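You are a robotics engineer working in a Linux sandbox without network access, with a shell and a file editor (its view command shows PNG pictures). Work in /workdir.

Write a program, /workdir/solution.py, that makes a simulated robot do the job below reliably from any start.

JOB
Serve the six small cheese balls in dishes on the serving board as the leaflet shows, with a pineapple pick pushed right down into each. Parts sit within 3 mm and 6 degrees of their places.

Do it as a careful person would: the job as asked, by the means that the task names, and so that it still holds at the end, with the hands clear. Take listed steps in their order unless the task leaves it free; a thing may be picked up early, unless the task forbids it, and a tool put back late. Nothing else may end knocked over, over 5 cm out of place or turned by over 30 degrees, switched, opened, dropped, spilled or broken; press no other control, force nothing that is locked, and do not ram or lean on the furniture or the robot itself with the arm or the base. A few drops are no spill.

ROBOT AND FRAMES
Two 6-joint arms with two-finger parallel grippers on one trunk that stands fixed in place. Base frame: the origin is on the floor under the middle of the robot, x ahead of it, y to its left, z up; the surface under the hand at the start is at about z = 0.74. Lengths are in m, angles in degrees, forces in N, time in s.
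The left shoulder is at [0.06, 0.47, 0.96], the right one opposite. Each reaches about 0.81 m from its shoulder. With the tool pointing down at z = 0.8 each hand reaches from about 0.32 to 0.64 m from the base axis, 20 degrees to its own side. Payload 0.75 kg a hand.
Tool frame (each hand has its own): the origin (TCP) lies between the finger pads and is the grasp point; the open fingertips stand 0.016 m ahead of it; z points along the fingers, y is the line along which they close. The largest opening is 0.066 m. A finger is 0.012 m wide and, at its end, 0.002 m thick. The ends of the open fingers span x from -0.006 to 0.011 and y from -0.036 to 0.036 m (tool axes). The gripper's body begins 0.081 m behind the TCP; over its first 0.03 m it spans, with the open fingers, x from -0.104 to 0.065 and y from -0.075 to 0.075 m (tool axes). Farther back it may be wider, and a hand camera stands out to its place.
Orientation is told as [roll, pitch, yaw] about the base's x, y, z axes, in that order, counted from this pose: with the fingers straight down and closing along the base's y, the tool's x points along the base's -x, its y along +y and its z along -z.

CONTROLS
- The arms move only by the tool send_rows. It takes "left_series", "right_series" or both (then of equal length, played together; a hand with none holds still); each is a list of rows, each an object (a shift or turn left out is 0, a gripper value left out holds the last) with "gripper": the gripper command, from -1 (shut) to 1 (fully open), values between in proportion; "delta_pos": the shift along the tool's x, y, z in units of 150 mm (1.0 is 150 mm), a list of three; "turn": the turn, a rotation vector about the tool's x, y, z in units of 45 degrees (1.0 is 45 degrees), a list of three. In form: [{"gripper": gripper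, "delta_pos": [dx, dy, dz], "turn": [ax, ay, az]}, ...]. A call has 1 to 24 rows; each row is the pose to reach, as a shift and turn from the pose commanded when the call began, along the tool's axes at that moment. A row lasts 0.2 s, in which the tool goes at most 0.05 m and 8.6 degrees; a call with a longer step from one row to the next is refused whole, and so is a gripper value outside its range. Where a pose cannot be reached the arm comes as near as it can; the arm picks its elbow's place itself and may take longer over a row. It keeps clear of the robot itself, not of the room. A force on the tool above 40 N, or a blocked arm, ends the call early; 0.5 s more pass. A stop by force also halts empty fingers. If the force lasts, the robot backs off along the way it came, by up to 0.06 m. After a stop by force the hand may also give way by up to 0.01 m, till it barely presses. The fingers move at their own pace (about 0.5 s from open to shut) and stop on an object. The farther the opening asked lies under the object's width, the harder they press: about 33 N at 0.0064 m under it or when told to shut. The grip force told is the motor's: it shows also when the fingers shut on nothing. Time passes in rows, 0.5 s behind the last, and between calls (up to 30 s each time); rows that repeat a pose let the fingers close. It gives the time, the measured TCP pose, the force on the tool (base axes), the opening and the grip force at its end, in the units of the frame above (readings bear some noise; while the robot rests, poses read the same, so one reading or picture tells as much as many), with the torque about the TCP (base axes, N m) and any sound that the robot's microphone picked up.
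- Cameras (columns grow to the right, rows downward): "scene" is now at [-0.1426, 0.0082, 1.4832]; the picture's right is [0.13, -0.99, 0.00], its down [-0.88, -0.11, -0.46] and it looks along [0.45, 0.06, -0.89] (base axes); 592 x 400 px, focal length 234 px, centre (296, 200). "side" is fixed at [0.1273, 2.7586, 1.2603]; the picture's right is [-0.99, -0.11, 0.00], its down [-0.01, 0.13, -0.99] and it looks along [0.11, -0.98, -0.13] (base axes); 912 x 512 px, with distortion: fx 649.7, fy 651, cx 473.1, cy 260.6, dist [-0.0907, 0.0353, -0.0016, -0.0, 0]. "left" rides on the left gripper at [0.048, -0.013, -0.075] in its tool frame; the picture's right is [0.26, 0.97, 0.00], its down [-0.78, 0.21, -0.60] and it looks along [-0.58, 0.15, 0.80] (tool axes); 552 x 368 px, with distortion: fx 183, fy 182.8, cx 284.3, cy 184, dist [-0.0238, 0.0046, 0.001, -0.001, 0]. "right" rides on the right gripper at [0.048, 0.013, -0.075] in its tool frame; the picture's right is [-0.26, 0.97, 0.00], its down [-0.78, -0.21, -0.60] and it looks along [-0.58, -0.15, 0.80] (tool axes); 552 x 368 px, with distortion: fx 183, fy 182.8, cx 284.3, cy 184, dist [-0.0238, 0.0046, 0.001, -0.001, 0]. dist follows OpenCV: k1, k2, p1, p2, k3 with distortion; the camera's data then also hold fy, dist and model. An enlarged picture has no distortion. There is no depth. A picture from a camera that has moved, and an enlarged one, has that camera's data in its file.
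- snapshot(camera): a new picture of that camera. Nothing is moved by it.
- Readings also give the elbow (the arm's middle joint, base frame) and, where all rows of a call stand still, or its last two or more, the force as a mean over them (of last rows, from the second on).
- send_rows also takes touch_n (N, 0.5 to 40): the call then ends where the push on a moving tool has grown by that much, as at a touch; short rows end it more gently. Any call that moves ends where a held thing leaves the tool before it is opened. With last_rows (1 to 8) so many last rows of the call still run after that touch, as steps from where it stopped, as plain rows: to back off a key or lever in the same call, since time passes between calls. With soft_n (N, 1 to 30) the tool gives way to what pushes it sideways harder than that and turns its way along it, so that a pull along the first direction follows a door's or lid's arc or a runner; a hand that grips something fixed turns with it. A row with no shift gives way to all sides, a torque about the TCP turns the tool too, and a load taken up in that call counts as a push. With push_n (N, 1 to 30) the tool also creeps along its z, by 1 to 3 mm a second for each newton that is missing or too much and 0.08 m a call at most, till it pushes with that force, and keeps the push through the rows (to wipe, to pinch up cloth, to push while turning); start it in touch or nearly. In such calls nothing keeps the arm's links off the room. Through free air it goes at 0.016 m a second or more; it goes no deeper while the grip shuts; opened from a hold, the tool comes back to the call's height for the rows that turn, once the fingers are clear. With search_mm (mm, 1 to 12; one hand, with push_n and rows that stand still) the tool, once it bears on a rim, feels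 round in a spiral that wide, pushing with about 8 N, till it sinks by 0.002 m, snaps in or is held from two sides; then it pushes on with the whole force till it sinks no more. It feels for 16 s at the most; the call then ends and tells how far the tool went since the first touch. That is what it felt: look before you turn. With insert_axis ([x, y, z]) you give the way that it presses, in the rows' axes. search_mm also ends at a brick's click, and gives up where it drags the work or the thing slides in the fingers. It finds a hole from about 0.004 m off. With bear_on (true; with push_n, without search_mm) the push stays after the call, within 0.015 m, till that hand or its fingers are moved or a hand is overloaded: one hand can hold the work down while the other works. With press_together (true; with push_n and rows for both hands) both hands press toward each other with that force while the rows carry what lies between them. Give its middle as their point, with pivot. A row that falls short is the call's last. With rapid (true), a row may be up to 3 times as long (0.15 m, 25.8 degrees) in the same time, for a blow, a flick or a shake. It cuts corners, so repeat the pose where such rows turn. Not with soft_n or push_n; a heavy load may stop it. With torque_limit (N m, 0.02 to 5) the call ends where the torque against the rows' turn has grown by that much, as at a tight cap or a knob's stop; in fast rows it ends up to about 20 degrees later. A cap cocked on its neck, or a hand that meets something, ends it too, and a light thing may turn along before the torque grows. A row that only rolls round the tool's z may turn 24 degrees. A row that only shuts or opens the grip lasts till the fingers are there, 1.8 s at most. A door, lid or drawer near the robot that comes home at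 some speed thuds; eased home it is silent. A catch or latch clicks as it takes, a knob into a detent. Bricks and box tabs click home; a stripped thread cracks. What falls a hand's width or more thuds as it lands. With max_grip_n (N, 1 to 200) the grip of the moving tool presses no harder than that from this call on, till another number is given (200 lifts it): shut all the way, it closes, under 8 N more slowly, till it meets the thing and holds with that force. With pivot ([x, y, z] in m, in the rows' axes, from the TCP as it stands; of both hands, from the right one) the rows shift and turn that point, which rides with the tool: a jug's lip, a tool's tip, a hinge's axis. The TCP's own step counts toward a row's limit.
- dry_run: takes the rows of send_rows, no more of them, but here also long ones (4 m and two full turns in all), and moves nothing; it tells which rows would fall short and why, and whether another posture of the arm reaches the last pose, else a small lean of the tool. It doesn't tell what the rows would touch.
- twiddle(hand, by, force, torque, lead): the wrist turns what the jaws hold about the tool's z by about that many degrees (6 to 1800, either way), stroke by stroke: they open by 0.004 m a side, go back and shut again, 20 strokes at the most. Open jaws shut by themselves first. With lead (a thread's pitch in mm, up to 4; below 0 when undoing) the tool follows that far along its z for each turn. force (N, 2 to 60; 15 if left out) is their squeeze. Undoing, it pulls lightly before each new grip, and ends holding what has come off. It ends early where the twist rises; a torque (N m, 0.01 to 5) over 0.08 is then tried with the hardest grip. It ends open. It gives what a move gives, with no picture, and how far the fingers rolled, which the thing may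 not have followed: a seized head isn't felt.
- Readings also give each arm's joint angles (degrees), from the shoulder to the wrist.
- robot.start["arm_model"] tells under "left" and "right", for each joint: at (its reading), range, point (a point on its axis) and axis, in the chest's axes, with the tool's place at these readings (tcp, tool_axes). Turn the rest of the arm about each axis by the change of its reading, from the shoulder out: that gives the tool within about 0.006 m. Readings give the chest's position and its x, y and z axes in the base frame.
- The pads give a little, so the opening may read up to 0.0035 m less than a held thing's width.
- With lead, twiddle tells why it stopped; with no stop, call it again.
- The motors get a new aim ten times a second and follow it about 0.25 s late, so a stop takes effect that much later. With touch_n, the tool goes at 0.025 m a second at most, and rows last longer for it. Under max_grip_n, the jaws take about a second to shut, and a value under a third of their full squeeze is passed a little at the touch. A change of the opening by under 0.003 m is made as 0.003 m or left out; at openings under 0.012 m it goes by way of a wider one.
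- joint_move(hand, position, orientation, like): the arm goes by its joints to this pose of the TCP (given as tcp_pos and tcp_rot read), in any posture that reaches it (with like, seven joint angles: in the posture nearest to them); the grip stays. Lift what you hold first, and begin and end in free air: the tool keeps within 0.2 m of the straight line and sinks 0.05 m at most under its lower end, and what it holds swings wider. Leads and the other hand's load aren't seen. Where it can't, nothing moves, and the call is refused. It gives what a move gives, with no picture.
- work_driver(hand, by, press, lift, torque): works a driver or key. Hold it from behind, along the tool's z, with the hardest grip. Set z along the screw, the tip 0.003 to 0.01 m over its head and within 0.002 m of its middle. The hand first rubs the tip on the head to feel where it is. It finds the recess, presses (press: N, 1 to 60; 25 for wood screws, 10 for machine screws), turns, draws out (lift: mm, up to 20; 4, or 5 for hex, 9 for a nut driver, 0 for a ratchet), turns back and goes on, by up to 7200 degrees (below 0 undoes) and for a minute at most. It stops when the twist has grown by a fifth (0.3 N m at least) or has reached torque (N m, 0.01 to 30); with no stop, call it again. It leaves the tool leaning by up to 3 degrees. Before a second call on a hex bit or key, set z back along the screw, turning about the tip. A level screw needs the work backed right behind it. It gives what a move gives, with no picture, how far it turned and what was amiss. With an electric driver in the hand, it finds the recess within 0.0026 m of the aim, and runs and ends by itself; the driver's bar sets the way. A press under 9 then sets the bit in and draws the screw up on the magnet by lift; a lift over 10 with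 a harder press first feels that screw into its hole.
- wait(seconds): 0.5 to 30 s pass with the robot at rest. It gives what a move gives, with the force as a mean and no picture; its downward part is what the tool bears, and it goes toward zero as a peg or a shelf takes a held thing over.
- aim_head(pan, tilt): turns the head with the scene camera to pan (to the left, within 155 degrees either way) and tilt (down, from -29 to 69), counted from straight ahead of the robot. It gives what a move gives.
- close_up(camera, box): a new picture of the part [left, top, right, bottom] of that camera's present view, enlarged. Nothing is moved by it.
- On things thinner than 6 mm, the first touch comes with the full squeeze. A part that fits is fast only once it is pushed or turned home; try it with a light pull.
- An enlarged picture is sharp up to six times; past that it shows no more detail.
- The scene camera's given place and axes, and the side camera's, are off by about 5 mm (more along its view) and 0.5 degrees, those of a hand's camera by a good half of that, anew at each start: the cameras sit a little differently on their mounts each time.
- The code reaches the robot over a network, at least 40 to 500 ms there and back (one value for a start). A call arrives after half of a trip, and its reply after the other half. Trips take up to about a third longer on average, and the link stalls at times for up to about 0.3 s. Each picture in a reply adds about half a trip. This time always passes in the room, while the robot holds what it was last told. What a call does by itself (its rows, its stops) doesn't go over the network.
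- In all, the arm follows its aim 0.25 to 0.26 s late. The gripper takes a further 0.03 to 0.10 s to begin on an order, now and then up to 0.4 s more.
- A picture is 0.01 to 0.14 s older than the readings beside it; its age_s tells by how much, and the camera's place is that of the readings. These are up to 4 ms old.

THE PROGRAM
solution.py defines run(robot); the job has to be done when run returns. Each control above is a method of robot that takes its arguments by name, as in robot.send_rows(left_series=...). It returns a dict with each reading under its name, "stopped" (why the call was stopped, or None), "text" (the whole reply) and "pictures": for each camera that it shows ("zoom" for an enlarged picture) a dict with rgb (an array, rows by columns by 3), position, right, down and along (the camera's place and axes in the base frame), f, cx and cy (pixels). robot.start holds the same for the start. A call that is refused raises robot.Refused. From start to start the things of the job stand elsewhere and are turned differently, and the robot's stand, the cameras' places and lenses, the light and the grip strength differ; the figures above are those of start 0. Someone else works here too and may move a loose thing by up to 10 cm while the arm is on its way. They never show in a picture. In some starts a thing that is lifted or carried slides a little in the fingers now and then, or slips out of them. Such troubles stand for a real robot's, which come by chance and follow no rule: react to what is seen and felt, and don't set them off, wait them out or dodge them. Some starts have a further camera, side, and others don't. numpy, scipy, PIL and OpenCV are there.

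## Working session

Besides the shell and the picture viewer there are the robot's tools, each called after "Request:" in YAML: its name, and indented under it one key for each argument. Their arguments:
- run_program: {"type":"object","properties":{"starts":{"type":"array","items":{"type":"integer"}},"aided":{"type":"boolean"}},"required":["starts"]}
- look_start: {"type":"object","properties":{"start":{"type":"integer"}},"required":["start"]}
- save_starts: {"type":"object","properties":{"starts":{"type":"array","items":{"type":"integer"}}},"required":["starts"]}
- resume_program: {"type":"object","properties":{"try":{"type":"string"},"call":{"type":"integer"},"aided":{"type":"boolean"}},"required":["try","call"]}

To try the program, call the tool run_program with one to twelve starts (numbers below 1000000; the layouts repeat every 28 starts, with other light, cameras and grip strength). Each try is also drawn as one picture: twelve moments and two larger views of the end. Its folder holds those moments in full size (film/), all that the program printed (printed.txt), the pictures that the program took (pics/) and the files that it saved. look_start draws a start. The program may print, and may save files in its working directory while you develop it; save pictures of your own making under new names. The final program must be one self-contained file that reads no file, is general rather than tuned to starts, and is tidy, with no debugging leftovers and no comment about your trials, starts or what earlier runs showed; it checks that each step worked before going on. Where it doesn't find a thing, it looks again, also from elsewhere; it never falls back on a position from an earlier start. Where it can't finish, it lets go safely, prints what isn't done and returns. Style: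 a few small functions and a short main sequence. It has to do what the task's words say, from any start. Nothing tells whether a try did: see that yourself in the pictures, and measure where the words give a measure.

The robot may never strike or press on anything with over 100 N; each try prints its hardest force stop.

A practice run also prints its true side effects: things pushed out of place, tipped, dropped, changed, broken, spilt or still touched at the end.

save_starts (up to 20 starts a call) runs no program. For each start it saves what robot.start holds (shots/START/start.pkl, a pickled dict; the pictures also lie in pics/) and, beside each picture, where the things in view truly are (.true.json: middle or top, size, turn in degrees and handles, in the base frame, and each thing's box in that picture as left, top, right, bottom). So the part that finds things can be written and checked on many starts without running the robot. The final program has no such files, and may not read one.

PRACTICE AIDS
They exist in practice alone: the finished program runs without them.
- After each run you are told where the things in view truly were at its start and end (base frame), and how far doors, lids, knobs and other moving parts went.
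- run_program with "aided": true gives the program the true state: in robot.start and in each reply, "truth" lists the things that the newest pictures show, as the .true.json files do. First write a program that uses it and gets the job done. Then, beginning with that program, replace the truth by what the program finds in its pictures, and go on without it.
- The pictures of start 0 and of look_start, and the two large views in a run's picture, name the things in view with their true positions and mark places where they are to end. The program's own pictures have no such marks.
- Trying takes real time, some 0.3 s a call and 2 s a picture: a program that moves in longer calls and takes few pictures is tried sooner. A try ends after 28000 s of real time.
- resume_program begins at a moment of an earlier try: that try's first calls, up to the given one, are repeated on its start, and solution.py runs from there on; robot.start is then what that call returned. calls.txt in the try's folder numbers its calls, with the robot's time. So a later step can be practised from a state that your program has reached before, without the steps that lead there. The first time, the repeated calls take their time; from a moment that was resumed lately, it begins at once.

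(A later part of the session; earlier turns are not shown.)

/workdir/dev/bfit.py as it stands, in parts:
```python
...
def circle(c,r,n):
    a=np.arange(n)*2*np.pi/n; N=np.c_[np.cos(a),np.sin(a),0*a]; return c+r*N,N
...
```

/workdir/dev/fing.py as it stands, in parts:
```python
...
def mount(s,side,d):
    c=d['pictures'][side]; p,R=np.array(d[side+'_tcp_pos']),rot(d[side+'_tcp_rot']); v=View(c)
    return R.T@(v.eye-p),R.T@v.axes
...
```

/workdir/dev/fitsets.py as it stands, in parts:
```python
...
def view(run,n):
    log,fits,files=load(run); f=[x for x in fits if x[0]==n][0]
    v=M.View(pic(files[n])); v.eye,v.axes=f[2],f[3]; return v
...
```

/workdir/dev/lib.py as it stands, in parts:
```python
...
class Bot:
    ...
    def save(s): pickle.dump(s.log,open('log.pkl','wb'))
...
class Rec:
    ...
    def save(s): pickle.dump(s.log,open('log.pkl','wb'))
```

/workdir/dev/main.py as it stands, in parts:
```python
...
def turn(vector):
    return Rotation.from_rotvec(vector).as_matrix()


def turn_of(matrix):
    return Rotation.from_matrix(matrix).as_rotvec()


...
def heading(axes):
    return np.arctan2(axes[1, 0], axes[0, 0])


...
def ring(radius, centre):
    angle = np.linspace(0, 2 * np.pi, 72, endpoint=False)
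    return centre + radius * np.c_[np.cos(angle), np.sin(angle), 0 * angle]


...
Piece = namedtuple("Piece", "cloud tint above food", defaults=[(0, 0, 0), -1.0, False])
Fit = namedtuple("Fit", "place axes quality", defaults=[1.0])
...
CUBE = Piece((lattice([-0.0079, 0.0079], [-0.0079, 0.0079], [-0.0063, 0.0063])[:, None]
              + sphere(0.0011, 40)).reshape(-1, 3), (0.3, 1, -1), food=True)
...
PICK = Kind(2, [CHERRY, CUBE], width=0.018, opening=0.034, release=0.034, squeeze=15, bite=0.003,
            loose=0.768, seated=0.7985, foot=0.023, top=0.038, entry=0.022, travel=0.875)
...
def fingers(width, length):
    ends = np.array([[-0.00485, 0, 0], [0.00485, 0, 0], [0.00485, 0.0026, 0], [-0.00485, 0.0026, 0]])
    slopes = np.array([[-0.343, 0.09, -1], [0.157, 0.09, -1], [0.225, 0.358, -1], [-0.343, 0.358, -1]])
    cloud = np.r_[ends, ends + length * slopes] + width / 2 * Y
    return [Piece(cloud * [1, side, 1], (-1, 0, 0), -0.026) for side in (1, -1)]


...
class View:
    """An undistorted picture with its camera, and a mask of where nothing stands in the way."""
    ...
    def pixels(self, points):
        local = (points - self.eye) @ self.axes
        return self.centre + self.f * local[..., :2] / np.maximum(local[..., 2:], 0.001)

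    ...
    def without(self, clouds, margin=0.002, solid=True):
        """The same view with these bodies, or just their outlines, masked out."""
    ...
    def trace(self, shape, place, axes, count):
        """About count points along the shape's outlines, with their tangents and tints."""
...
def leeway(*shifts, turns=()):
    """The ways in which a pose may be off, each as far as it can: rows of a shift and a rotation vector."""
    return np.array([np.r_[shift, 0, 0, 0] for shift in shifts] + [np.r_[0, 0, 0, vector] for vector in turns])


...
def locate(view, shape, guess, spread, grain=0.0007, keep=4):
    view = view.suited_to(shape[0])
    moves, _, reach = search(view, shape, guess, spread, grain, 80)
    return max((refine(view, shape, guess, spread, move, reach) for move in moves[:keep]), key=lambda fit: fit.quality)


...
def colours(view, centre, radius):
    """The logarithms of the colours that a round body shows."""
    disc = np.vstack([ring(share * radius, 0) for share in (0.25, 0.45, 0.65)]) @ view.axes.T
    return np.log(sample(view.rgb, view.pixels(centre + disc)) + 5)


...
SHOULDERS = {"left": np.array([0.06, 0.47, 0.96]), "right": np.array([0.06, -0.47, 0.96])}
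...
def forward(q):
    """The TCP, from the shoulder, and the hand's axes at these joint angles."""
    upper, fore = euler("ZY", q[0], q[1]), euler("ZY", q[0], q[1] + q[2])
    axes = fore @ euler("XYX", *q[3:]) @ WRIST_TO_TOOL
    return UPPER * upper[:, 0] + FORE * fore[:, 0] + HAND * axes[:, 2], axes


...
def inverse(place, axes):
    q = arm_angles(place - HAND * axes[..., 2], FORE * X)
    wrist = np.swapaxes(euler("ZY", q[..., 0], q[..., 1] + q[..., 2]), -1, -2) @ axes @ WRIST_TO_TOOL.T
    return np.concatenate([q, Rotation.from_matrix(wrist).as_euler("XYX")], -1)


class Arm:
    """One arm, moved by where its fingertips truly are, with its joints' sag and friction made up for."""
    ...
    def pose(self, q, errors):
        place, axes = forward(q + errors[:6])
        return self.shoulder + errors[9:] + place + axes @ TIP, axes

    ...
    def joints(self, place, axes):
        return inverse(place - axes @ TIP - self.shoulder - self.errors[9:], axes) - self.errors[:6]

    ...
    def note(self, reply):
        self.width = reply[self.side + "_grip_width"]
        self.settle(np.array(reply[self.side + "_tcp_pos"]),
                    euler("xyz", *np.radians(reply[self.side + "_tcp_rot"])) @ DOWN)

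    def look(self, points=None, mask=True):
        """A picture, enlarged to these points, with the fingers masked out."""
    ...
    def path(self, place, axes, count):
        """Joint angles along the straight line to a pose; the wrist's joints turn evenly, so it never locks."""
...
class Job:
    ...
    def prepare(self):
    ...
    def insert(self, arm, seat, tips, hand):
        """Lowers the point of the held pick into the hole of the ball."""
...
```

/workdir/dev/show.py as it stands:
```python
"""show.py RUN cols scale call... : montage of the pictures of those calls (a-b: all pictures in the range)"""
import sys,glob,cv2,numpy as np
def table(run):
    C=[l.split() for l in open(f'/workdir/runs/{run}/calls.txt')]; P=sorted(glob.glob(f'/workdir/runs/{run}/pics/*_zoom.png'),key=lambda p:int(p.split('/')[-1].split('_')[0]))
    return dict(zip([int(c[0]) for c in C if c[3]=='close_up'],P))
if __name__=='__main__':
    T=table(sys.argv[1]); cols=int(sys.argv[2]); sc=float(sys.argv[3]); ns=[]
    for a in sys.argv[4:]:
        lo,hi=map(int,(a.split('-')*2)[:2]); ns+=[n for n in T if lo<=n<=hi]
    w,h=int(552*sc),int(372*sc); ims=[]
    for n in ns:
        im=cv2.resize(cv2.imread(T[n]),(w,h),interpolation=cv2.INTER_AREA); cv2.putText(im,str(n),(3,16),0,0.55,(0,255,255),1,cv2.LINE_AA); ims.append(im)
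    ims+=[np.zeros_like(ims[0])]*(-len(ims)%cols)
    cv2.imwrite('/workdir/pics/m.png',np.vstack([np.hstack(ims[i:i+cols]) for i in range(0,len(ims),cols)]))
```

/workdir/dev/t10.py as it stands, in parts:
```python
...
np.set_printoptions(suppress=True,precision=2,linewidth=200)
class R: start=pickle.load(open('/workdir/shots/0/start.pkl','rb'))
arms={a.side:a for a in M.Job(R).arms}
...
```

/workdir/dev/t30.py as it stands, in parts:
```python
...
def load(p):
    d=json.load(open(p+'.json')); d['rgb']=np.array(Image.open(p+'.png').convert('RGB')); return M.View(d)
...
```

View /workdir/pics/m.png

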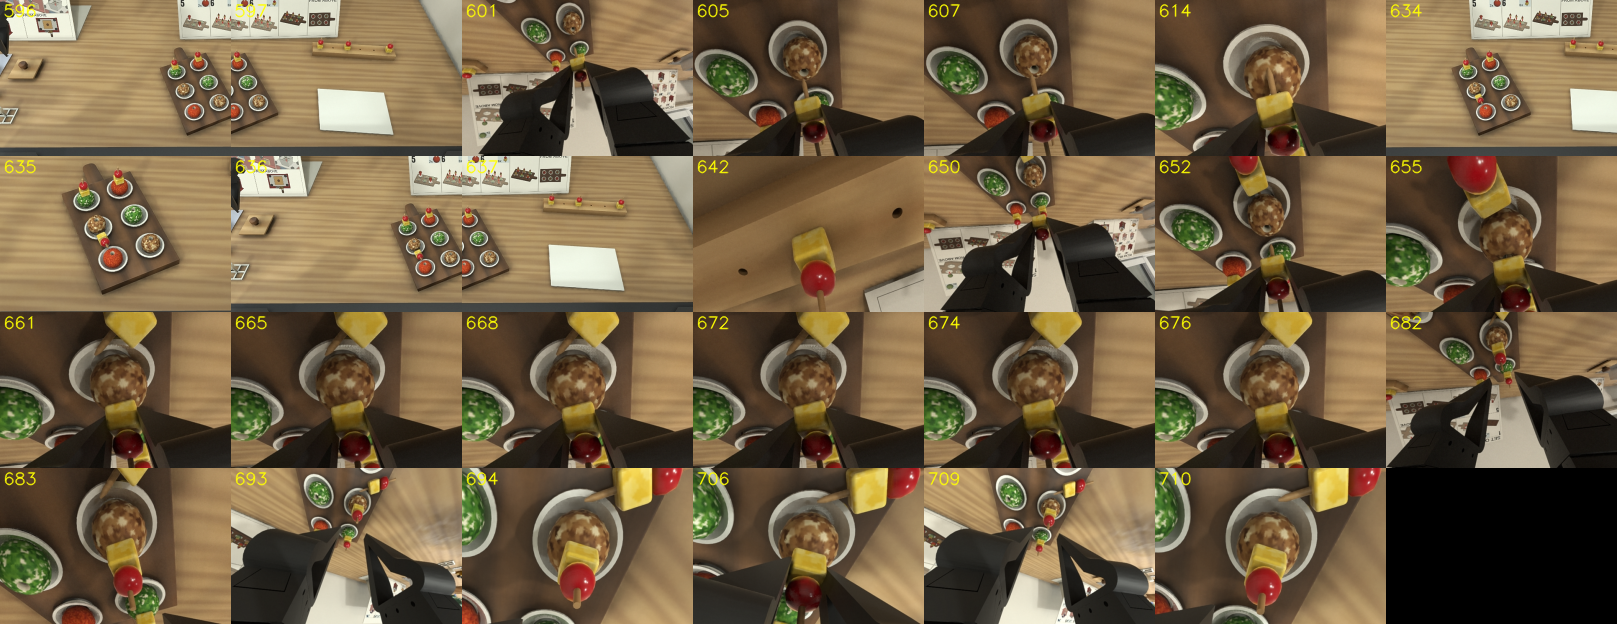

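```bash
cd /workdir && python3 dev/show.py 032_start395 4 0.7 548-562 563-571 576-592 605-614; python3 - <<'EOF'
import sys; sys.path.insert(0,'/workdir/dev')
from show import table
T=table('032_start395'); print([n for n in T if 514<=n<=614])
EOF
awk '$1>=514 && $1<=596 {printf "%s:%.1f:%s ",$1,$2-p,substr($4,1,1)} {p=$2}' runs/032_start395/calls.txt
```

```text
[519, 520, 529, 531, 534, 539, 542, 543, 552, 560, 562, 564, 567, 573, 574, 575, 576, 580, 582, 584, 588, 594, 595, 596, 597, 601, 605, 607, 614]
514:0.8:j 515:4.3:s 516:3.4:s 517:1.7:s 518:0.8:s 519:0.0:c 520:0.3:c 521:2.2:s 522:2.8:s 523:1.5:s 524:1.6:s 525:1.7:s 526:2.2:s 527:2.4:s 528:2.3:s 529:0.1:c 530:2.2:s 531:0.1:c 532:2.4:s 533:2.2:s 534:0.0:c 535:1.9:s 536:1.6:s 537:1.7:s 538:1.8:s 539:0.0:c 540:2.4:s 541:2.5:s 542:0.1:c 543:0.4:c 544:3.3:s 545:4.3:s 546:3.3:s 547:0.9:j 548:4.4:s 549:2.1:s 550:1.9:s 551:0.8:s 552:0.0:c 553:2.2:s 554:2.8:s 555:1.7:s 556:2.2:s 557:2.9:s 558:4.4:s 559:2.3:s 560:0.1:c 561:2.1:s 562:0.0:c 563:1.9:s 564:0.1:c 565:2.5:s 566:2.1:s 567:0.1:c 568:3.1:s 569:4.5:s 570:4.4:s 571:1.1:s 572:0.8:j 573:0.1:c 574:4.6:c 575:0.4:c 576:1.7:c 577:7.7:s 578:4.5:s 579:1.2:s 580:0.0:c 581:2.1:s 582:0.0:c 583:1.9:s 584:0.1:c 585:2.6:s 586:1.5:s 587:2.3:s 588:0.1:c 589:2.9:s 590:4.4:s 591:4.3:s 592:1.2:s 593:0.8:j 594:0.0:c 595:4.9:c 596:0.4:c 
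```

View /workdir/pics/m.png

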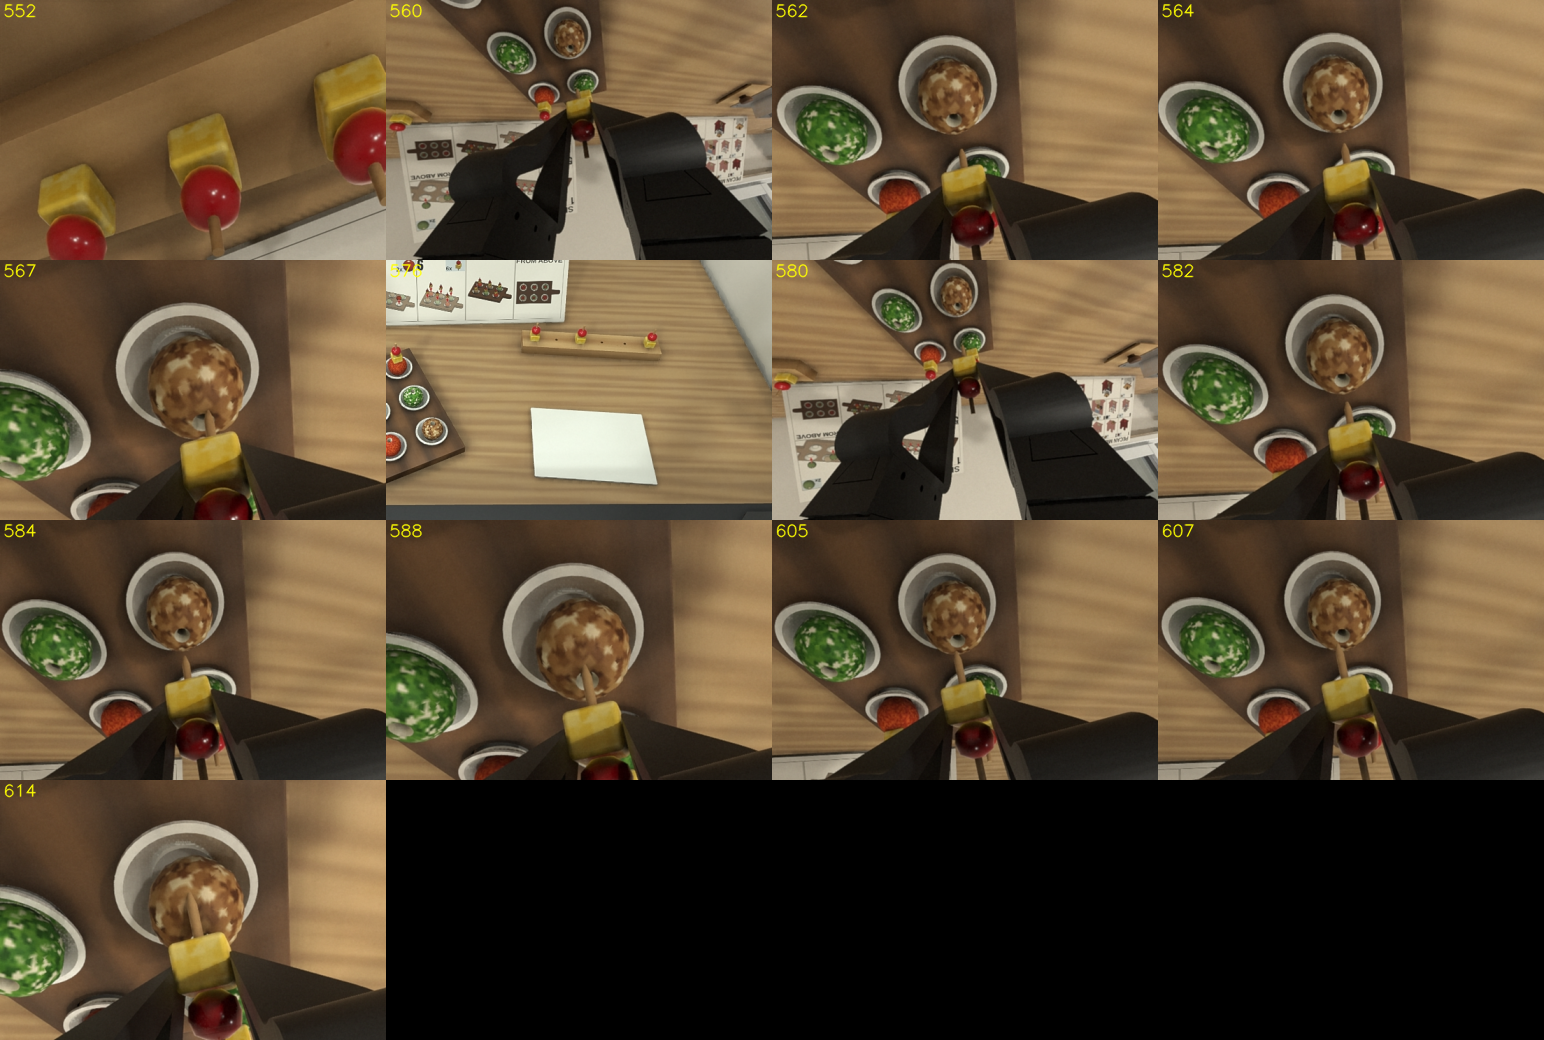

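```bash
cd /workdir && cat dev/t30.py | head -30; cat runs/032_start395/pics/$(ls runs/032_start395/pics | grep zoom.json | sed -n 5p); echo; ls runs/032_start395/pics | grep -v zoom | head -20; ls runs | cut -d_ -f1 | uniq -c | paste -s; ls runs/029_start281
```

```text
import sys,json,time; sys.path.insert(0,'/workdir/dev')
import numpy as np, cv2, main as M, harness as H
from PIL import Image
def load(p):
    d=json.load(open(p+'.json')); d['rgb']=np.array(Image.open(p+'.png').convert('RGB')); return M.View(d)
if __name__=='__main__':
    P='runs/023_start214/pics/'
    ims=[]
    for n in (279,358,438,593,247,248,252,276):
        v=load(P+'%03d_zoom'%n); best=[]
        BOWL=M.Piece(np.r_[M.RIM.cloud,M.ring(0.0195,-0.018*M.Z)],M.RIM.tint)
        mid=np.array([0.471,0.181,0.759]); t0=time.time()
        for up in M.sphere(1,40):
            ray=(mid-v.eye)/M.norm(mid-v.eye); ax=M.tipping(up+1e-6)
            sp=np.r_[M.leeway(0.02*M.X,0.02*M.Y,0.01*ray),M.swings(0.009*up,20*M.DEGREE*ax.T[:2])]
            best.append(M.locate(v,[M.RIM,BOWL],M.Fit(mid+0.009*up,ax),sp,0.002,2))
        best.sort(key=lambda f:-f.quality)
        print(n,'%.1fs'%(time.time()-t0),' | '.join('q%.2f %s t%d a%d'%(f.quality,(f.place*1e3).round(),np.degrees(M.tilt(f.axes)),np.degrees(np.arctan2(f.axes[1,2],f.axes[0,2]))) for f in best[:5]))
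        ims.append(H.overlay(v,[([M.RIM,BOWL],best[0])])[:368,:552])
    Image.fromarray(np.vstack([np.hstack(ims[:2]),np.hstack(ims[2:4])])).save('pics/m.png')
{"position": [0.3993, 0.1457, 0.9369], "right": [0.996, 0.0465, -0.0769], "down": [0.0895, -0.5799, 0.8097], "along": [-0.007, -0.8134, -0.5818], "f": 177.5, "cx": 282.9, "cy": 187.0, "age_s": 0.102}
000_left.json
000_left.png
000_right.json
000_right.png
000_scene.json
000_scene.png
000_side.json
000_side.png
      1 002	      1 004	      1 005	      3 006	      1 007	      1 008	      2 009	      1 010	      1 011	      1 012	      6 013	      1 014	      1 015	      1 016	      1 017	      1 018	      4 019	      6 020	     12 021	     12 022	     12 023	      8 024	      8 025	     10 026	      8 027	     12 028	      2 029	      4 030	      4 031	     12 032	      1 033
calls.txt
film
film.png
fits
fits.pkl
log.pkl
out.txt
pics
printed.txt
solution.py
```

```bash
cd /workdir && cat > dev/held.py <<'EOF'
"""collects the frames with a pick between the fingers, with the calibrated hand pose"""
import sys,json,glob,pickle,os; sys.path.insert(0,'/workdir/dev')
import numpy as np, cv2, main_v10 as M
from PIL import Image
from show import table
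from scipy.spatial.transform import Rotation
def pic(p):
    d=json.load(open(p[:-4]+'.json')); d['rgb']=np.array(Image.open(p).convert('RGB')); return d
class Fake:
    class Refused(Exception): pass
    def __init__(s,run):
        s.T=sorted(table(run).items()); s.i=0; P=f'/workdir/runs/{run}/pics/000_'
        s.start={'pictures':{k:pic(P+k+'.png') for k in('left','right')}}
        for side,y in(('left',-0.013),('right',0.013)):
            v=M.View(s.start['pictures'][side]); s.mount=getattr(s,'mount',{})
    def close_up(s,camera,box):
        s.i+=1; return {'pictures':{'zoom':pic(s.T[s.i-1][1])}}
    def aim_head(s,**k): pass
def arms_of(run):
    ref=pickle.load(open('/workdir/shots/0/start.pkl','rb')); r=Fake(run)
    for side in('left','right'):
        a=M.Arm.__new__(M.Arm); a.side,a.shoulder,a.errors=side,M.SHOULDERS[side],np.zeros(12); a.note(ref)
        l=M.View(ref['pictures'][side]); p,ax=M.forward(a.q); m=ax.T@(l.eye-a.shoulder-p),ax.T@l.axes
        v=M.View(r.start['pictures'][side]); ax=v.axes@m[1].T
        r.start[side+'_tcp_pos']=v.eye-ax@m[0]; r.start[side+'_grip_width']=0.0659
        r.start[side+'_tcp_rot']=Rotation.from_matrix(ax@M.DOWN).as_euler('xyz',degrees=True)
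    def travel(a,place,axes,h): a.q=a.joints(place,axes); a.place,a.axes=a.pose(a.q,a.errors)
    M.Arm.travel=travel; M.Arm.park=lambda a:None
    job=M.Job(r); assert job.prepare(); return job,r
def frames(run):
    job,r=arms_of(run); out=[]
    for n,p in r.T[r.i:]:
        d=pic(p); v=M.View(d)
        if v.eye[2]>1.2 or d['f']<200: continue
        for arm in job.arms:
            ax=v.axes@arm.mount[1].T; q=M.inverse(v.eye-ax@arm.mount[0]-arm.shoulder,ax)
            if abs(q[3:]).max()>4: continue
            r.i=[k for k,_ in r.T].index(n); arm.width=0.017; view=arm.look()
            up=M.Z; cube=arm.place-0.003*arm.axes[:,2]
            c=np.median(M.colours(view,cube,0.006),axis=0); ch=np.median(M.colours(view,cube+M.CHERRY_UP*up,0.006),axis=0)
            fing=[np.median(M.colours(view,arm.place+arm.axes@[0,s*0.013,-0.012],0.002),axis=0) for s in(1,-1)]
            if c[1]-c[2]>0.55 and c[0]-c[1]<0.4 and ch[0]-ch[1]>0.45 and all(np.ptp(f)<0.35 and f.max()<4.75 for f in fing):
                out.append(dict(run=run,n=n,path=p,side=arm.side,eye=view.eye,axes=view.axes,place=arm.place,hand=arm.axes,board=job.board.axes))
    return out
if __name__=='__main__':
    for run in sys.argv[1:]:
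        run=os.path.basename(run)
        try: F=frames(run)
        except Exception as e: print(run,'failed',repr(e)); continue
        pickle.dump(F,open(f'/workdir/dev/held/{run}.pkl','wb')); print(run,len(F),' '.join(f['side'][0]+str(f['n']) for f in F),flush=True)
EOF
mkdir -p dev/held; ls shots | head -3; time python3 dev/held.py 032_start395 032_start409
```

```text
0
1
10
032_start395 3 l810 l830 l834
032_start409 0 
real	0m26.472s
user	0m25.560s
sys	0m1.101s
```

```bash
cd /workdir && cat > dev/t60.py <<'EOF'
from held import *
np.set_printoptions(precision=2,suppress=True,linewidth=200)
job,r=arms_of('032_start395'); arm=job.arms[1]; print(arm.eye*1e3,np.degrees(arm.errors[:9]))
for n in (552,562,564,567,582,605,732):
    r.i=[k for k,_ in r.T].index(n); arm.width=0.017; view=arm.look()
    cube=arm.place-0.003*arm.axes[:,2]
    c=np.median(M.colours(view,cube,0.006),axis=0); ch=np.median(M.colours(view,cube+M.CHERRY_UP*M.Z,0.006),axis=0)
    fing=[np.median(M.colours(view,arm.place+arm.axes@[0,s*0.013,-0.012],0.002),axis=0) for s in(1,-1)]
    print(n,view.f,c,ch,*fing,arm.place,view.pixels(cube))
EOF
cd dev && python3 t60.py
```

```text
[ 45.6   14.89 -92.66] [ 0.78  0.25 -0.33 -1.4   0.56  2.81 -0.72  0.26  0.07]
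552 566.8 [1.61 1.61 1.61] [1.61 1.61 1.61] [1.61 1.61 1.61] [1.61 1.61 1.61] [ 0.56 -0.25  0.83] [323.95 451.56]
562 327.0 [4.84 4.57 3.36] [4.33 3.1  3.  ] [3.79 3.61 3.34] [3.59 3.36 2.86] [0.38 0.1  0.84] [279.97 274.91]
564 344.0 [4.88 4.63 3.52] [4.19 3.04 2.96] [3.8  3.62 3.36] [3.6  3.37 2.87] [0.38 0.1  0.84] [275.72 270.07]
567 447.8 [4.89 4.62 3.49] [4.23 3.1  2.98] [3.9  3.74 3.5 ] [3.67 3.47 2.97] [0.38 0.11 0.81] [309.69 299.55]
582 327.7 [4.69 4.46 3.29] [4.15 3.04 2.96] [3.77 3.58 3.33] [3.53 3.3  2.87] [0.38 0.1  0.84] [280.35 274.5 ]
605 327.6 [4.47 4.23 3.32] [3.98 3.08 2.95] [3.71 3.54 3.26] [3.47 3.22 2.78] [0.38 0.1  0.84] [279.66 274.62]
732 360.7 [4.82 4.58 3.33] [4.62 3.42 3.35] [3.98 3.79 3.6 ] [3.6  3.36 2.85] [0.31 0.07 0.84] [275.38 264.77]
```

```bash
cd /workdir && sed -i 's/np.ptp(f)<0.35 and f.max()<4.75/f.min()>1.7 and np.ptp(f)<1.0 and f.max()<4.55/' dev/held.py && (python3 dev/held.py runs/032_* > /tmp/h1.txt 2>&1 & python3 dev/held.py runs/028_* runs/023_* > /tmp/h2.txt 2>&1; wait); cut -c1-170 /tmp/h1.txt; cut -c1-20 /tmp/h2.txt | paste -s
```

```text
032_start393 46 r447 r450 l472 r472 l476 r476 l481 r481 l484 r484 l487 r487 r510 r513 l536 l539 l546 r569 r573 r579 r583 r587 r591 r595 r599 l627 r651 r657 r663 r666 r668
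032_start395 42 r446 l471 l474 l479 r504 r507 l531 l534 l539 r562 r564 r567 r582 r584 r605 r607 r614 r652 r655 r661 r665 r668 r672 r674 r676 l706 r706 r732 r737 r741 r762
032_start398 75 r599 r602 r608 r612 r616 r620 r624 r628 l653 l657 l661 l663 r686 r693 r698 r702 r706 r710 r714 r717 r765 r772 r777 r827 r830 r837 r852 r866 r882 r904 r911
032_start400 69 l722 r722 l725 r725 l749 r749 l756 r756 l760 r760 l764 r764 l787 r787 l790 r790 l813 r813 l816 r816 l822 r822 l846 r846 l851 r851 r875 r878 l884 r884 r888
calibration: the pictures of the board do not agree
calibration: the camera looks elsewhere
calibration: the pictures of the board do not agree
calibration: the camera looks elsewhere
calibration: the pictures of the board do not agree
032_start402 failed AssertionError()
032_start405 30 r451 r456 l478 l481 l486 r509 r512 r568 r573 l595 l606 r629 r636 r641 r645 r649 r653 r656 r674 r678 r680 r684 r688 l762 l764 l766 r789 r792 r797 r800
032_start407 27 r424 r431 r440 r444 r448 r468 r475 r482 r484 r487 r491 r495 r499 r522 r525 r530 r534 r538 r560 r564 r570 r591 r595 r605 r609 r613 r616
032_start409 48 l488 l491 r491 l495 r495 l497 r497 r521 r525 l547 l551 l555 r580 r586 r592 r595 l615 l619 l621 l625 l627 l631 r657 r663 r668 r672 r674 r694 r696 r699 r712
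032_start412 0 
032_start414 34 l544 l548 l552 l554 r577 r584 l607 l611 l615 l665 l668 l672 l695 r695 r700 r705 r709 l713 r713 r717 r721 r766 r772 r778 r780 r802 r806 r812 r815 r818 r821
032_start417 106 r644 r648 r653 r655 r657 r659 r663 r665 r689 r696 r700 r702 r704 r708 r710 r712 r726 r730 r733 r735 r737 r739 l756 r756 l760 r760 l763 r763 l765 r765 l76
032_start419 22 r386 r390 l413 r413 l417 r417 l422 r422 l424 r493 r496 r502 r504 r506 r509 r511 r573 r577 l582 r582 l586 r586
028_start281 0 	028_start283 32 r539	028_start284 51 l448	028_start287 29 l475	028_start288 46 r557	028_start290 74 l446	028_start291 87 l563	028_start292 20 r474	028_start294 79 l825	028_start296 45 r601	028_start297 65 l479	028_start300 64 l548	023_start196 45 r523	023_start198 41 r435	023_start201 52 r398	023_start202 68 l439	023_start205 58 l437	023_start209 32 r487	023_start211 58 r459	calibration: the pic	calibration: the pic	calibration: the pic	calibration: the pic	calibration: the pic	023_start214 failed 	023_start215 43 l535	023_start218 48 l576	023_start219 43 r439	023_start221 47 r400
```

```bash
cd /workdir && cat > dev/held2.py <<'EOF'
import sys,glob,pickle,json; sys.path.insert(0,'/workdir/dev')
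import numpy as np, cv2
from PIL import Image
import main as M
def view_of(f):
    d=json.load(open(f['path'][:-4]+'.json')); d['rgb']=np.array(Image.open(f['path']).convert('RGB')); v=M.View(d); v.eye,v.axes=f['eye'],f['axes']; return v
def masked(f,width=0.017):
    return view_of(f).without([f['place']+p.cloud@f['hand'].T for p in M.fingers(width,0.075)])
def lean(f): return np.degrees(np.arctan2(-f['hand'][2,0],-f['hand'][2,2]))
if __name__=='__main__':
    out=[]
    for p in sorted(glob.glob('/workdir/dev/held/*.pkl')):
        F=pickle.load(open(p,'rb')); by={}
        for f in F:
            v=view_of(f); f['fq']=M.locate(v,M.fingers(0.0165,0.03),M.Fit(f['place'],f['hand']),M.leeway(*0.001*M.LEVEL),0.001,1).quality
            if f['n'] not in by or f['fq']>by[f['n']]['fq']: by[f['n']]=f
        prev=None
        for n,f in sorted(by.items()):
            f['phase']='aim' if f['place'][2]>0.825 else 'in' if prev and prev['phase']=='aim' and n-prev['n']<10 else 'rest'; prev=f; out.append(f)
    pickle.dump(out,open('/workdir/dev/heldall.pkl','wb'))
    from collections import Counter
    print(Counter(f['phase'] for f in out)); print(np.percentile([f['fq'] for f in out],[1,5,25,50,75]))
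EOF
python3 dev/held2.py && cat > dev/t61.py <<'EOF'
from held2 import *
D=M.DEGREE
F=[f for f in pickle.load(open('/workdir/dev/heldall.pkl','rb')) if f['phase']!='rest']
rows=[]
for f in F:
    v=masked(f); x,y,z=f['hand'].T
    g=M.Fit(f['place']-0.003*z,M.turn(M.heading(f['hand']@M.DOWN)*M.Z))
    shifts,turns=[0.007*x,0.0015*y,0.007*z],[15*D*y,5*D*np.cross(y,M.Z)]
    p=M.locate(v,M.HELD_PICK,g,M.leeway(*shifts)); t=M.locate(v,M.HELD_PICK,p,M.leeway(*np.multiply(shifts,.7),turns=turns),0.001)
    r=M.turn_of(t.axes@g.axes.T)/D
    f.update(plain=tuple(p),turned=tuple(t))
    rows.append((f['run'][0:3]+'_'+f['run'][9:],f['n'],f['phase'],lean(f),p.quality,t.quality,r@y,r@np.cross(y,M.Z),*(f['hand'].T@(p.place-f['place'])*1e3)))
pickle.dump(F,open('/workdir/dev/heldfit.pkl','wb'))
A=np.array([r[3:] for r in rows if r[2]=='aim']); np.set_printoptions(precision=2,suppress=True,linewidth=200)
print(len(A)); print(np.percentile(A,[2,10,25,50,75,90,98],axis=0))
for r in rows:
    if r[5]-r[4]>0.06 or r[0]=='032_395' and r[1]>560 and r[1]<620 or r[0]=='032_409': print('%s %d %s lean %.0f q %.2f %.2f turn %.0f %.0f at %.1f %.1f %.1f'%r)
EOF
cd dev && time python3 t61.py
```

```text
Counter({'rest': 855, 'aim': 229, 'in': 213})
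[-0.19442617  0.27190766  0.38181224  0.42879793  0.47356796]
229
[[13.32  0.36  0.41 -5.61 -0.87 -2.82 -0.54 -3.4 ]
 [19.49  0.44  0.47 -3.61 -0.59 -1.94 -0.38 -2.77]
 [19.72  0.49  0.52 -2.5  -0.31 -1.46 -0.28 -2.11]
 [20.04  0.55  0.56 -1.67 -0.04 -0.99 -0.15 -1.2 ]
 [24.72  0.59  0.6  -0.25  0.24 -0.43  0.07 -0.41]
 [29.39  0.61  0.63  0.89  0.54  0.15  0.31  0.51]
 [33.87  0.66  0.66  2.9   1.07  1.94  0.46  2.08]]
023_196 712 in lean 20 q 0.40 0.47 turn -2 0 at -2.7 0.0 1.4
023_198 595 in lean 20 q 0.52 0.59 turn -1 -0 at -0.5 0.5 -1.5
023_202 620 aim lean 20 q 0.35 0.47 turn -1 0 at -0.8 -0.5 -0.5
023_205 692 aim lean 25 q 0.50 0.57 turn -3 0 at 1.1 -0.1 -0.3
023_209 557 in lean 24 q 0.47 0.54 turn -3 -0 at -0.5 -0.4 -0.2
023_211 466 in lean 30 q 0.45 0.55 turn 3 0 at -1.9 -0.7 -2.3
023_215 721 aim lean 20 q 0.49 0.57 turn -2 0 at -0.7 -0.3 0.3
023_218 580 in lean 20 q 0.49 0.57 turn -1 -1 at -0.5 0.5 0.2
023_218 741 aim lean 25 q 0.44 0.52 turn -3 -1 at -1.8 -0.2 0.7
023_218 747 in lean 25 q 0.53 0.60 turn -2 -1 at -1.3 -0.2 -0.8
023_218 877 in lean 20 q 0.49 0.57 turn -3 -0 at -1.7 -0.0 -0.7
023_219 545 in lean 24 q 0.51 0.58 turn -4 0 at -0.6 -0.1 0.4
028_284 453 in lean 13 q 0.13 0.26 turn 2 -4 at -0.1 0.2 -1.5
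028_287 478 in lean 29 q 0.51 0.62 turn 3 1 at 0.1 -0.3 -1.6
028_288 785 in lean 30 q 0.53 0.62 turn -3 0 at -1.1 -0.2 -2.1
028_291 567 in lean 14 q 0.24 0.30 turn -4 -0 at -0.5 0.3 -3.4
028_291 729 in lean 20 q 0.37 0.47 turn 5 -0 at -0.7 -0.0 -4.1
028_291 777 aim lean 20 q 0.38 0.47 turn -5 1 at -1.8 -0.3 -0.9
028_291 780 in lean 20 q 0.47 0.54 turn -2 0 at -1.9 0.1 -0.7
028_292 503 in lean 20 q 0.52 0.58 turn -2 -1 at -0.3 0.3 -1.1
028_296 632 in lean 20 q 0.41 0.52 turn -2 -0 at -0.5 0.3 -0.3
028_296 783 in lean 20 q 0.54 0.62 turn -2 -2 at -1.4 0.1 0.9
028_297 545 aim lean 20 q 0.49 0.56 turn -1 0 at -1.2 -0.2 -0.9
028_297 674 aim lean 20 q 0.47 0.55 turn -1 0 at -2.3 -0.4 1.1
028_300 641 in lean 25 q 0.55 0.62 turn -0 -1 at -1.2 0.3 -2.9
028_300 717 aim lean 20 q 0.45 0.52 turn -3 -0 at 2.0 0.1 -0.2
028_300 775 aim lean 25 q 0.42 0.53 turn -10 2 at 0.9 0.2 -0.8
028_300 780 aim lean 13 q 0.43 0.59 turn 8 -0 at 1.0 -0.0 -1.5
028_300 811 in lean 16 q 0.43 0.57 turn 12 0 at 1.6 -0.0 -3.5
032_393 651 aim lean 20 q 0.40 0.46 turn -3 0 at -1.5 -0.3 -0.5
032_395 562 aim lean 29 q 0.53 0.64 turn -4 -0 at -0.9 -0.2 -2.0
032_395 564 aim lean 25 q 0.60 0.56 turn -1 0 at -0.8 -0.3 -2.7
032_395 567 in lean 26 q 0.50 0.56 turn 3 0 at -0.5 -0.2 -3.4
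032_395 582 aim lean 30 q 0.55 0.62 turn 4 0 at -0.1 -0.1 0.8
032_395 584 aim lean 25 q 0.45 0.52 turn -7 1 at 0.1 0.1 0.1
032_395 605 aim lean 30 q 0.41 0.54 turn -4 -1 at -0.3 0.2 2.3
032_395 607 aim lean 25 q 0.43 0.46 turn 3 -1 at -0.3 0.1 2.5
032_395 614 in lean 25 q 0.46 0.50 turn -0 0 at 0.9 0.0 -1.5
032_405 512 in lean 19 q 0.38 0.50 turn -2 1 at -2.6 -0.4 -0.5
032_405 629 aim lean 29 q 0.45 0.54 turn -5 -0 at -0.3 -0.2 -2.4
032_407 560 aim lean 20 q 0.44 0.58 turn -2 -0 at -0.2 -0.3 -1.3
032_409 488 aim lean 20 q 0.56 0.54 turn -2 -0 at -1.1 0.2 -2.8
032_409 491 in lean 20 q 0.40 0.43 turn -1 -0 at -1.7 0.4 -0.9
032_409 521 aim lean 20 q 0.44 0.54 turn -2 -0 at -1.0 -0.4 0.5
032_409 525 in lean 20 q 0.43 0.54 turn -2 0 at -1.0 -0.3 0.3
032_409 547 aim lean 20 q 0.58 0.54 turn -2 -0 at -1.1 0.2 -3.7
032_409 551 in lean 20 q 0.60 0.61 turn -2 0 at -1.3 0.2 -2.8
032_409 580 aim lean 25 q 0.29 0.38 turn -6 1 at -0.5 0.1 -0.3
032_409 586 in lean 25 q 0.45 0.46 turn -5 -0 at -1.3 -0.4 1.8
032_409 657 aim lean 25 q 0.46 0.49 turn 0 1 at -0.9 0.0 -1.0
032_409 663 in lean 25 q 0.53 0.53 turn 1 1 at -1.3 -0.3 0.0
032_409 694 aim lean 20 q 0.37 0.56 turn -10 1 at -1.7 -0.3 -0.7
032_409 696 aim lean 10 q 0.50 0.57 turn 2 1 at -1.2 -0.5 -1.8
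032_409 699 in lean 11 q 0.46 0.52 turn 1 1 at -0.8 -1.0 -3.1
032_409 712 aim lean 20 q 0.33 0.45 turn -1 0 at -1.6 -0.4 -1.2
032_409 714 aim lean 10 q 0.47 0.50 turn 0 0 at -1.1 -0.5 -2.6
032_409 717 in lean 12 q 0.43 0.52 turn 7 -1 at -0.4 -0.2 -5.3
032_409 730 aim lean 20 q 0.55 0.57 turn 3 0 at -1.3 -0.3 -3.0
032_409 734 in lean 20 q 0.46 0.52 turn 5 0 at -0.4 -0.0 -5.3
032_409 783 aim lean 20 q 0.58 0.60 turn -2 0 at 0.1 -0.7 -1.6
032_409 789 in lean 20 q 0.57 0.59 turn -2 0 at 0.1 -0.3 -1.6
032_414 584 in lean 19 q 0.39 0.53 turn -2 1 at -1.0 -0.3 -1.1
032_417 858 aim lean 20 q 0.41 0.48 turn -1 1 at -1.7 -0.3 0.5
032_419 417 in lean 20 q 0.52 0.63 turn -1 -1 at -0.7 0.5 -0.8
real	1m2.500s
user	1m1.671s
sys	0m0.960s
```

```bash
cd /workdir && cat > dev/t62.py <<'EOF'
from held2 import *
def tile(f,items=(),size=(300,400),gamma=0.75):
    v=view_of(f); c=v.pixels(f['place']+0.006*M.Z); s=v.f/0.1*0.06/size[1]
    A=np.array([[1/s,0,size[0]/2-c[0]/s],[0,1/s,size[1]/2-c[1]/s]])
    im=cv2.warpAffine((255*(v.rgb/255)**gamma).astype(np.uint8),A,size,flags=cv2.INTER_CUBIC)
    for shape,fit,col in items:
        for u in v.pixels(v.trace(shape,fit.place,fit.axes,90)[0]):
            u=A@np.r_[u,1]; cv2.circle(im,(int(u[0]*16),int(u[1]*16)),14,col,-1,cv2.LINE_AA,4)
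    cv2.putText(im,'%s %d'%(f['run'][9:],f['n']),(3,14),0,0.5,(255,255,0),1,cv2.LINE_AA); return im
def sheet(ims,cols):
    ims=ims+[np.zeros_like(ims[0])]*(-len(ims)%cols)
    Image.fromarray(np.vstack([np.hstack(ims[i:i+cols]) for i in range(0,len(ims),cols)])).save('/workdir/pics/m.png')
if __name__=='__main__':
    F={(f['run'][9:],f['n']):f for f in pickle.load(open('/workdir/dev/heldfit.pkl','rb'))}
    keys=[('395',562),('395',564),('395',584),('395',607),('409',580),('409',694),('409',712),('409',730),('300',775),('407',560)]
    sheet([tile(F[k],[(M.HELD_PICK,M.Fit(*F[k]['plain']),(0,255,255)),(M.HELD_PICK,M.Fit(*F[k]['turned']),(0,255,0))]) for k in keys],5)
EOF
cd dev && python3 t62.py
```

```text
(no output)
```

View /workdir/pics/m.png

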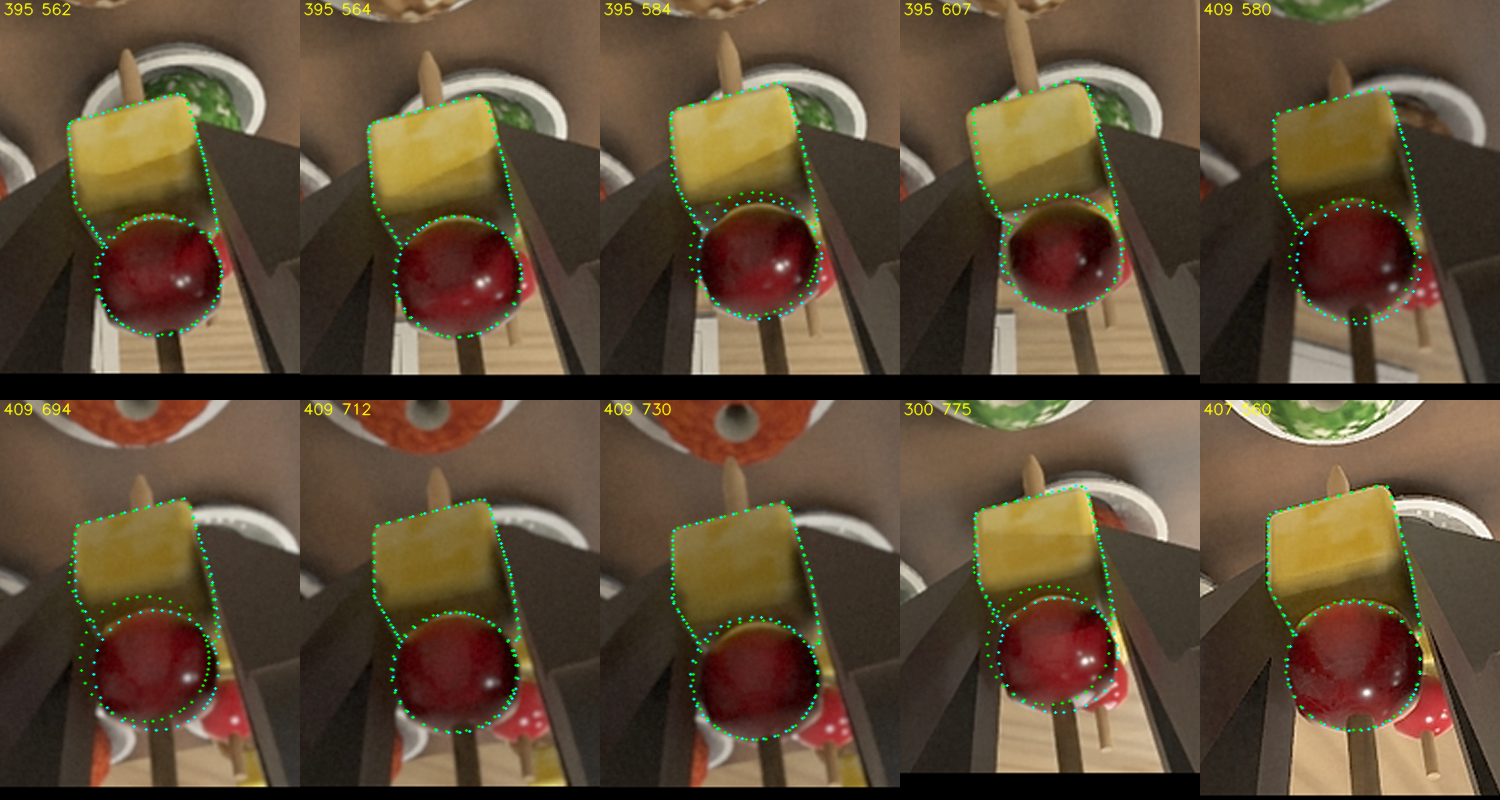

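```bash
cd /workdir && cat > dev/t63.py <<'EOF'
from t62 import *
import copy
D=M.DEGREE
F=pickle.load(open('/workdir/dev/heldfit.pkl','rb')); A=[f for f in F if f['phase']=='aim']
def run(power,off,shape,sel):
    def suited(self,piece):
        v=copy.copy(self); v.rgb=(self.rgb+off)*(120/(self.rgb.mean(2,keepdims=True)+off))**power; v.slopes=self.slopes.setdefault('u',{}); return v
    M.View.suited_to=suited; rows=[]
    for f in sel:
        v=masked(f); x,y,z=f['hand'].T
        g=M.Fit(f['place']-0.003*z,M.turn(M.heading(f['hand']@M.DOWN)*M.Z))
        shifts,turns=[0.007*x,0.0015*y,0.007*z],[15*D*y,5*D*np.cross(y,M.Z)]
        p=M.locate(v,shape,g,M.leeway(*shifts),keep=2); t=M.locate(v,shape,p,M.leeway(*np.multiply(shifts,.7),turns=turns),0.001,2)
        rows.append((p.quality,t.quality,t.quality-p.quality,M.turn_of(t.axes@g.axes.T)@y/D,*(f['hand'].T@(p.place-f['place'])*1e3)))
    return np.array(rows)
np.set_printoptions(precision=2,suppress=True,linewidth=200)
for power,off,shape in [(0.6,15,M.HELD_PICK),(0.85,15,M.HELD_PICK),(1,15,M.HELD_PICK),(1,15,M.PICK.shape),(1,6,M.HELD_PICK)]:
    R=run(power,off,shape,A[::2]); print(power,off,shape[0].tint); 
    for n,c in zip(('plain','turned','gain','tilt','x','y','z'),R.T):
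        if n not in('y','turned'): print('   ',n,np.percentile(c,[1,10,50,90,99]))
EOF
cd dev && time python3 t63.py
```

```text
0.6 15 (1, -0.75, 0)
    plain [0.3  0.44 0.54 0.61 0.67]
    gain [-0.05 -0.01  0.01  0.06  0.16]
    tilt [-7.76 -3.68 -1.69  0.99  6.88]
    x [-2.9  -2.   -0.99  0.1   3.16]
    z [-3.26 -2.78 -1.19  0.48  2.27]
0.85 15 (1, -0.75, 0)
    plain [0.36 0.44 0.56 0.61 0.66]
    gain [-0.04 -0.01  0.01  0.05  0.13]
    tilt [-10.66  -0.64   0.75   2.25   9.  ]
    x [-3.11 -2.06 -0.92  0.27  3.17]
    z [-3.36 -2.79 -1.25  0.58  3.14]
1 15 (1, -0.75, 0)
    plain [0.26 0.37 0.53 0.61 0.65]
    gain [-0.06 -0.02  0.01  0.07  0.16]
    tilt [-7.1  -0.43  1.48  3.22  9.09]
    x [-3.19 -1.96 -0.74  0.45  3.67]
    z [-3.49 -3.13 -1.44 -0.08  3.16]
1 15 (0.3, -1, 0)
    plain [0.29 0.37 0.53 0.61 0.65]
    gain [-0.04 -0.02  0.01  0.06  0.16]
    tilt [-8.13 -0.73  1.46  3.15  7.43]
    x [-3.18 -1.95 -0.74  0.53  3.63]
    z [-4.14 -3.13 -1.47 -0.13  2.21]
1 6 (1, -0.75, 0)
    plain [0.23 0.37 0.51 0.61 0.66]
    gain [-0.04 -0.01  0.01  0.08  0.16]
    tilt [-11.18  -0.29   1.9    3.65   9.46]
    x [-3.21 -1.98 -0.77  0.45  3.77]
    z [-3.67 -3.05 -1.57  0.09  3.33]
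real	1m2.817s
user	1m0.593s
sys	0m2.279s
```

```bash
cd /workdir && cat > dev/t64.py <<'EOF'
from t62 import *
D=M.DEGREE
np.set_printoptions(precision=2,suppress=True,linewidth=200)
F=pickle.load(open('/workdir/dev/heldfit.pkl','rb')); A=[f for f in F if f['phase']=='aim']
def point(r,cone,tipr,tint=(0,0,0)): return M.Piece(np.r_[M.ring(r,-0.007*M.Z),M.ring(r,(cone-0.023)*M.Z),M.ring(tipr,-0.023*M.Z)],tint)
def fit_point(f,P,v=None):
    v=v or masked(f); x,y,z=f['hand'].T; p=M.Fit(*f['plain'])
    v=v.without([p.place+M.CUBE.cloud@p.axes.T],0.0004)
    g=M.Fit(p.place,M.turn(8*D*y)@p.axes)
    t=M.locate(v,[P],g,M.leeway(turns=[24*D*y,4*D*np.cross(y,M.Z)]),0.0003)
    r=M.turn_of(t.axes@p.axes.T)/D
    return t,r@y,r@np.cross(y,M.Z)
if __name__=='__main__':
    sel=A[::3]; V=[masked(f) for f in sel]
    for r,cone,tipr,tint in [(.0015,.004,.0003,0),(.00175,.004,.0003,0),(.002,.004,.0003,0),(.00175,.003,.0003,0),(.00175,.0055,.0003,0),(.00175,.004,.0006,0),(.00175,.004,.0003,(1,0,-.5)),(.00175,.004,.0003,(1,0,-1))]:
        P=point(r,cone,tipr,tint or (0,0,0)); R=np.array([(t.quality,a,b) for t,a,b in (fit_point(f,P,v) for f,v in zip(sel,V))])
        print(r,cone,tipr,tint,*[np.percentile(c,[3,15,50,85,97]) for c in R.T])
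EOF
cd dev && time python3 t64.py
```

```text
0.0015 0.004 0.0003 0 [0.35 0.45 0.57 0.68 0.75] [ 4.21  5.13  7.33  9.27 15.05] [-1.8  -0.93  0.5   1.85  2.11]
0.00175 0.004 0.0003 0 [0.33 0.46 0.54 0.7  0.76] [ 3.01  4.32  5.96  7.81 17.71] [-1.3  -0.46  0.66  1.4   1.84]
0.002 0.004 0.0003 0 [0.24 0.39 0.5  0.69 0.73] [ 0.02  3.72  4.94  6.94 16.45] [-1.3  -0.57  0.46  1.26  1.66]
0.00175 0.003 0.0003 0 [0.32 0.41 0.53 0.7  0.74] [ 2.31  3.67  4.9   6.93 15.79] [-1.06 -0.46  0.42  1.19  1.58]
0.00175 0.0055 0.0003 0 [0.35 0.42 0.51 0.64 0.71] [ 2.17  5.88  8.52 10.55 15.07] [-1.78 -0.95  0.92  1.96  2.23]
0.00175 0.004 0.0006 0 [0.33 0.48 0.57 0.73 0.77] [ 1.55  3.22  4.85  6.49 16.36] [-1.41 -0.78  0.57  1.26  1.89]
0.00175 0.004 0.0003 (1, 0, -0.5) [-0.33 -0.12  0.47  0.65  0.7 ] [-8.47  3.35  6.15  8.27 19.12] [-1.61 -0.81  0.43  1.39  1.87]
0.00175 0.004 0.0003 (1, 0, -1) [-0.19  0.09  0.51  0.65  0.7 ] [-7.14  3.95  5.99  8.01 19.12] [-1.32 -0.44  0.67  1.42  1.87]
real	0m15.901s
user	0m15.797s
sys	0m0.280s
```

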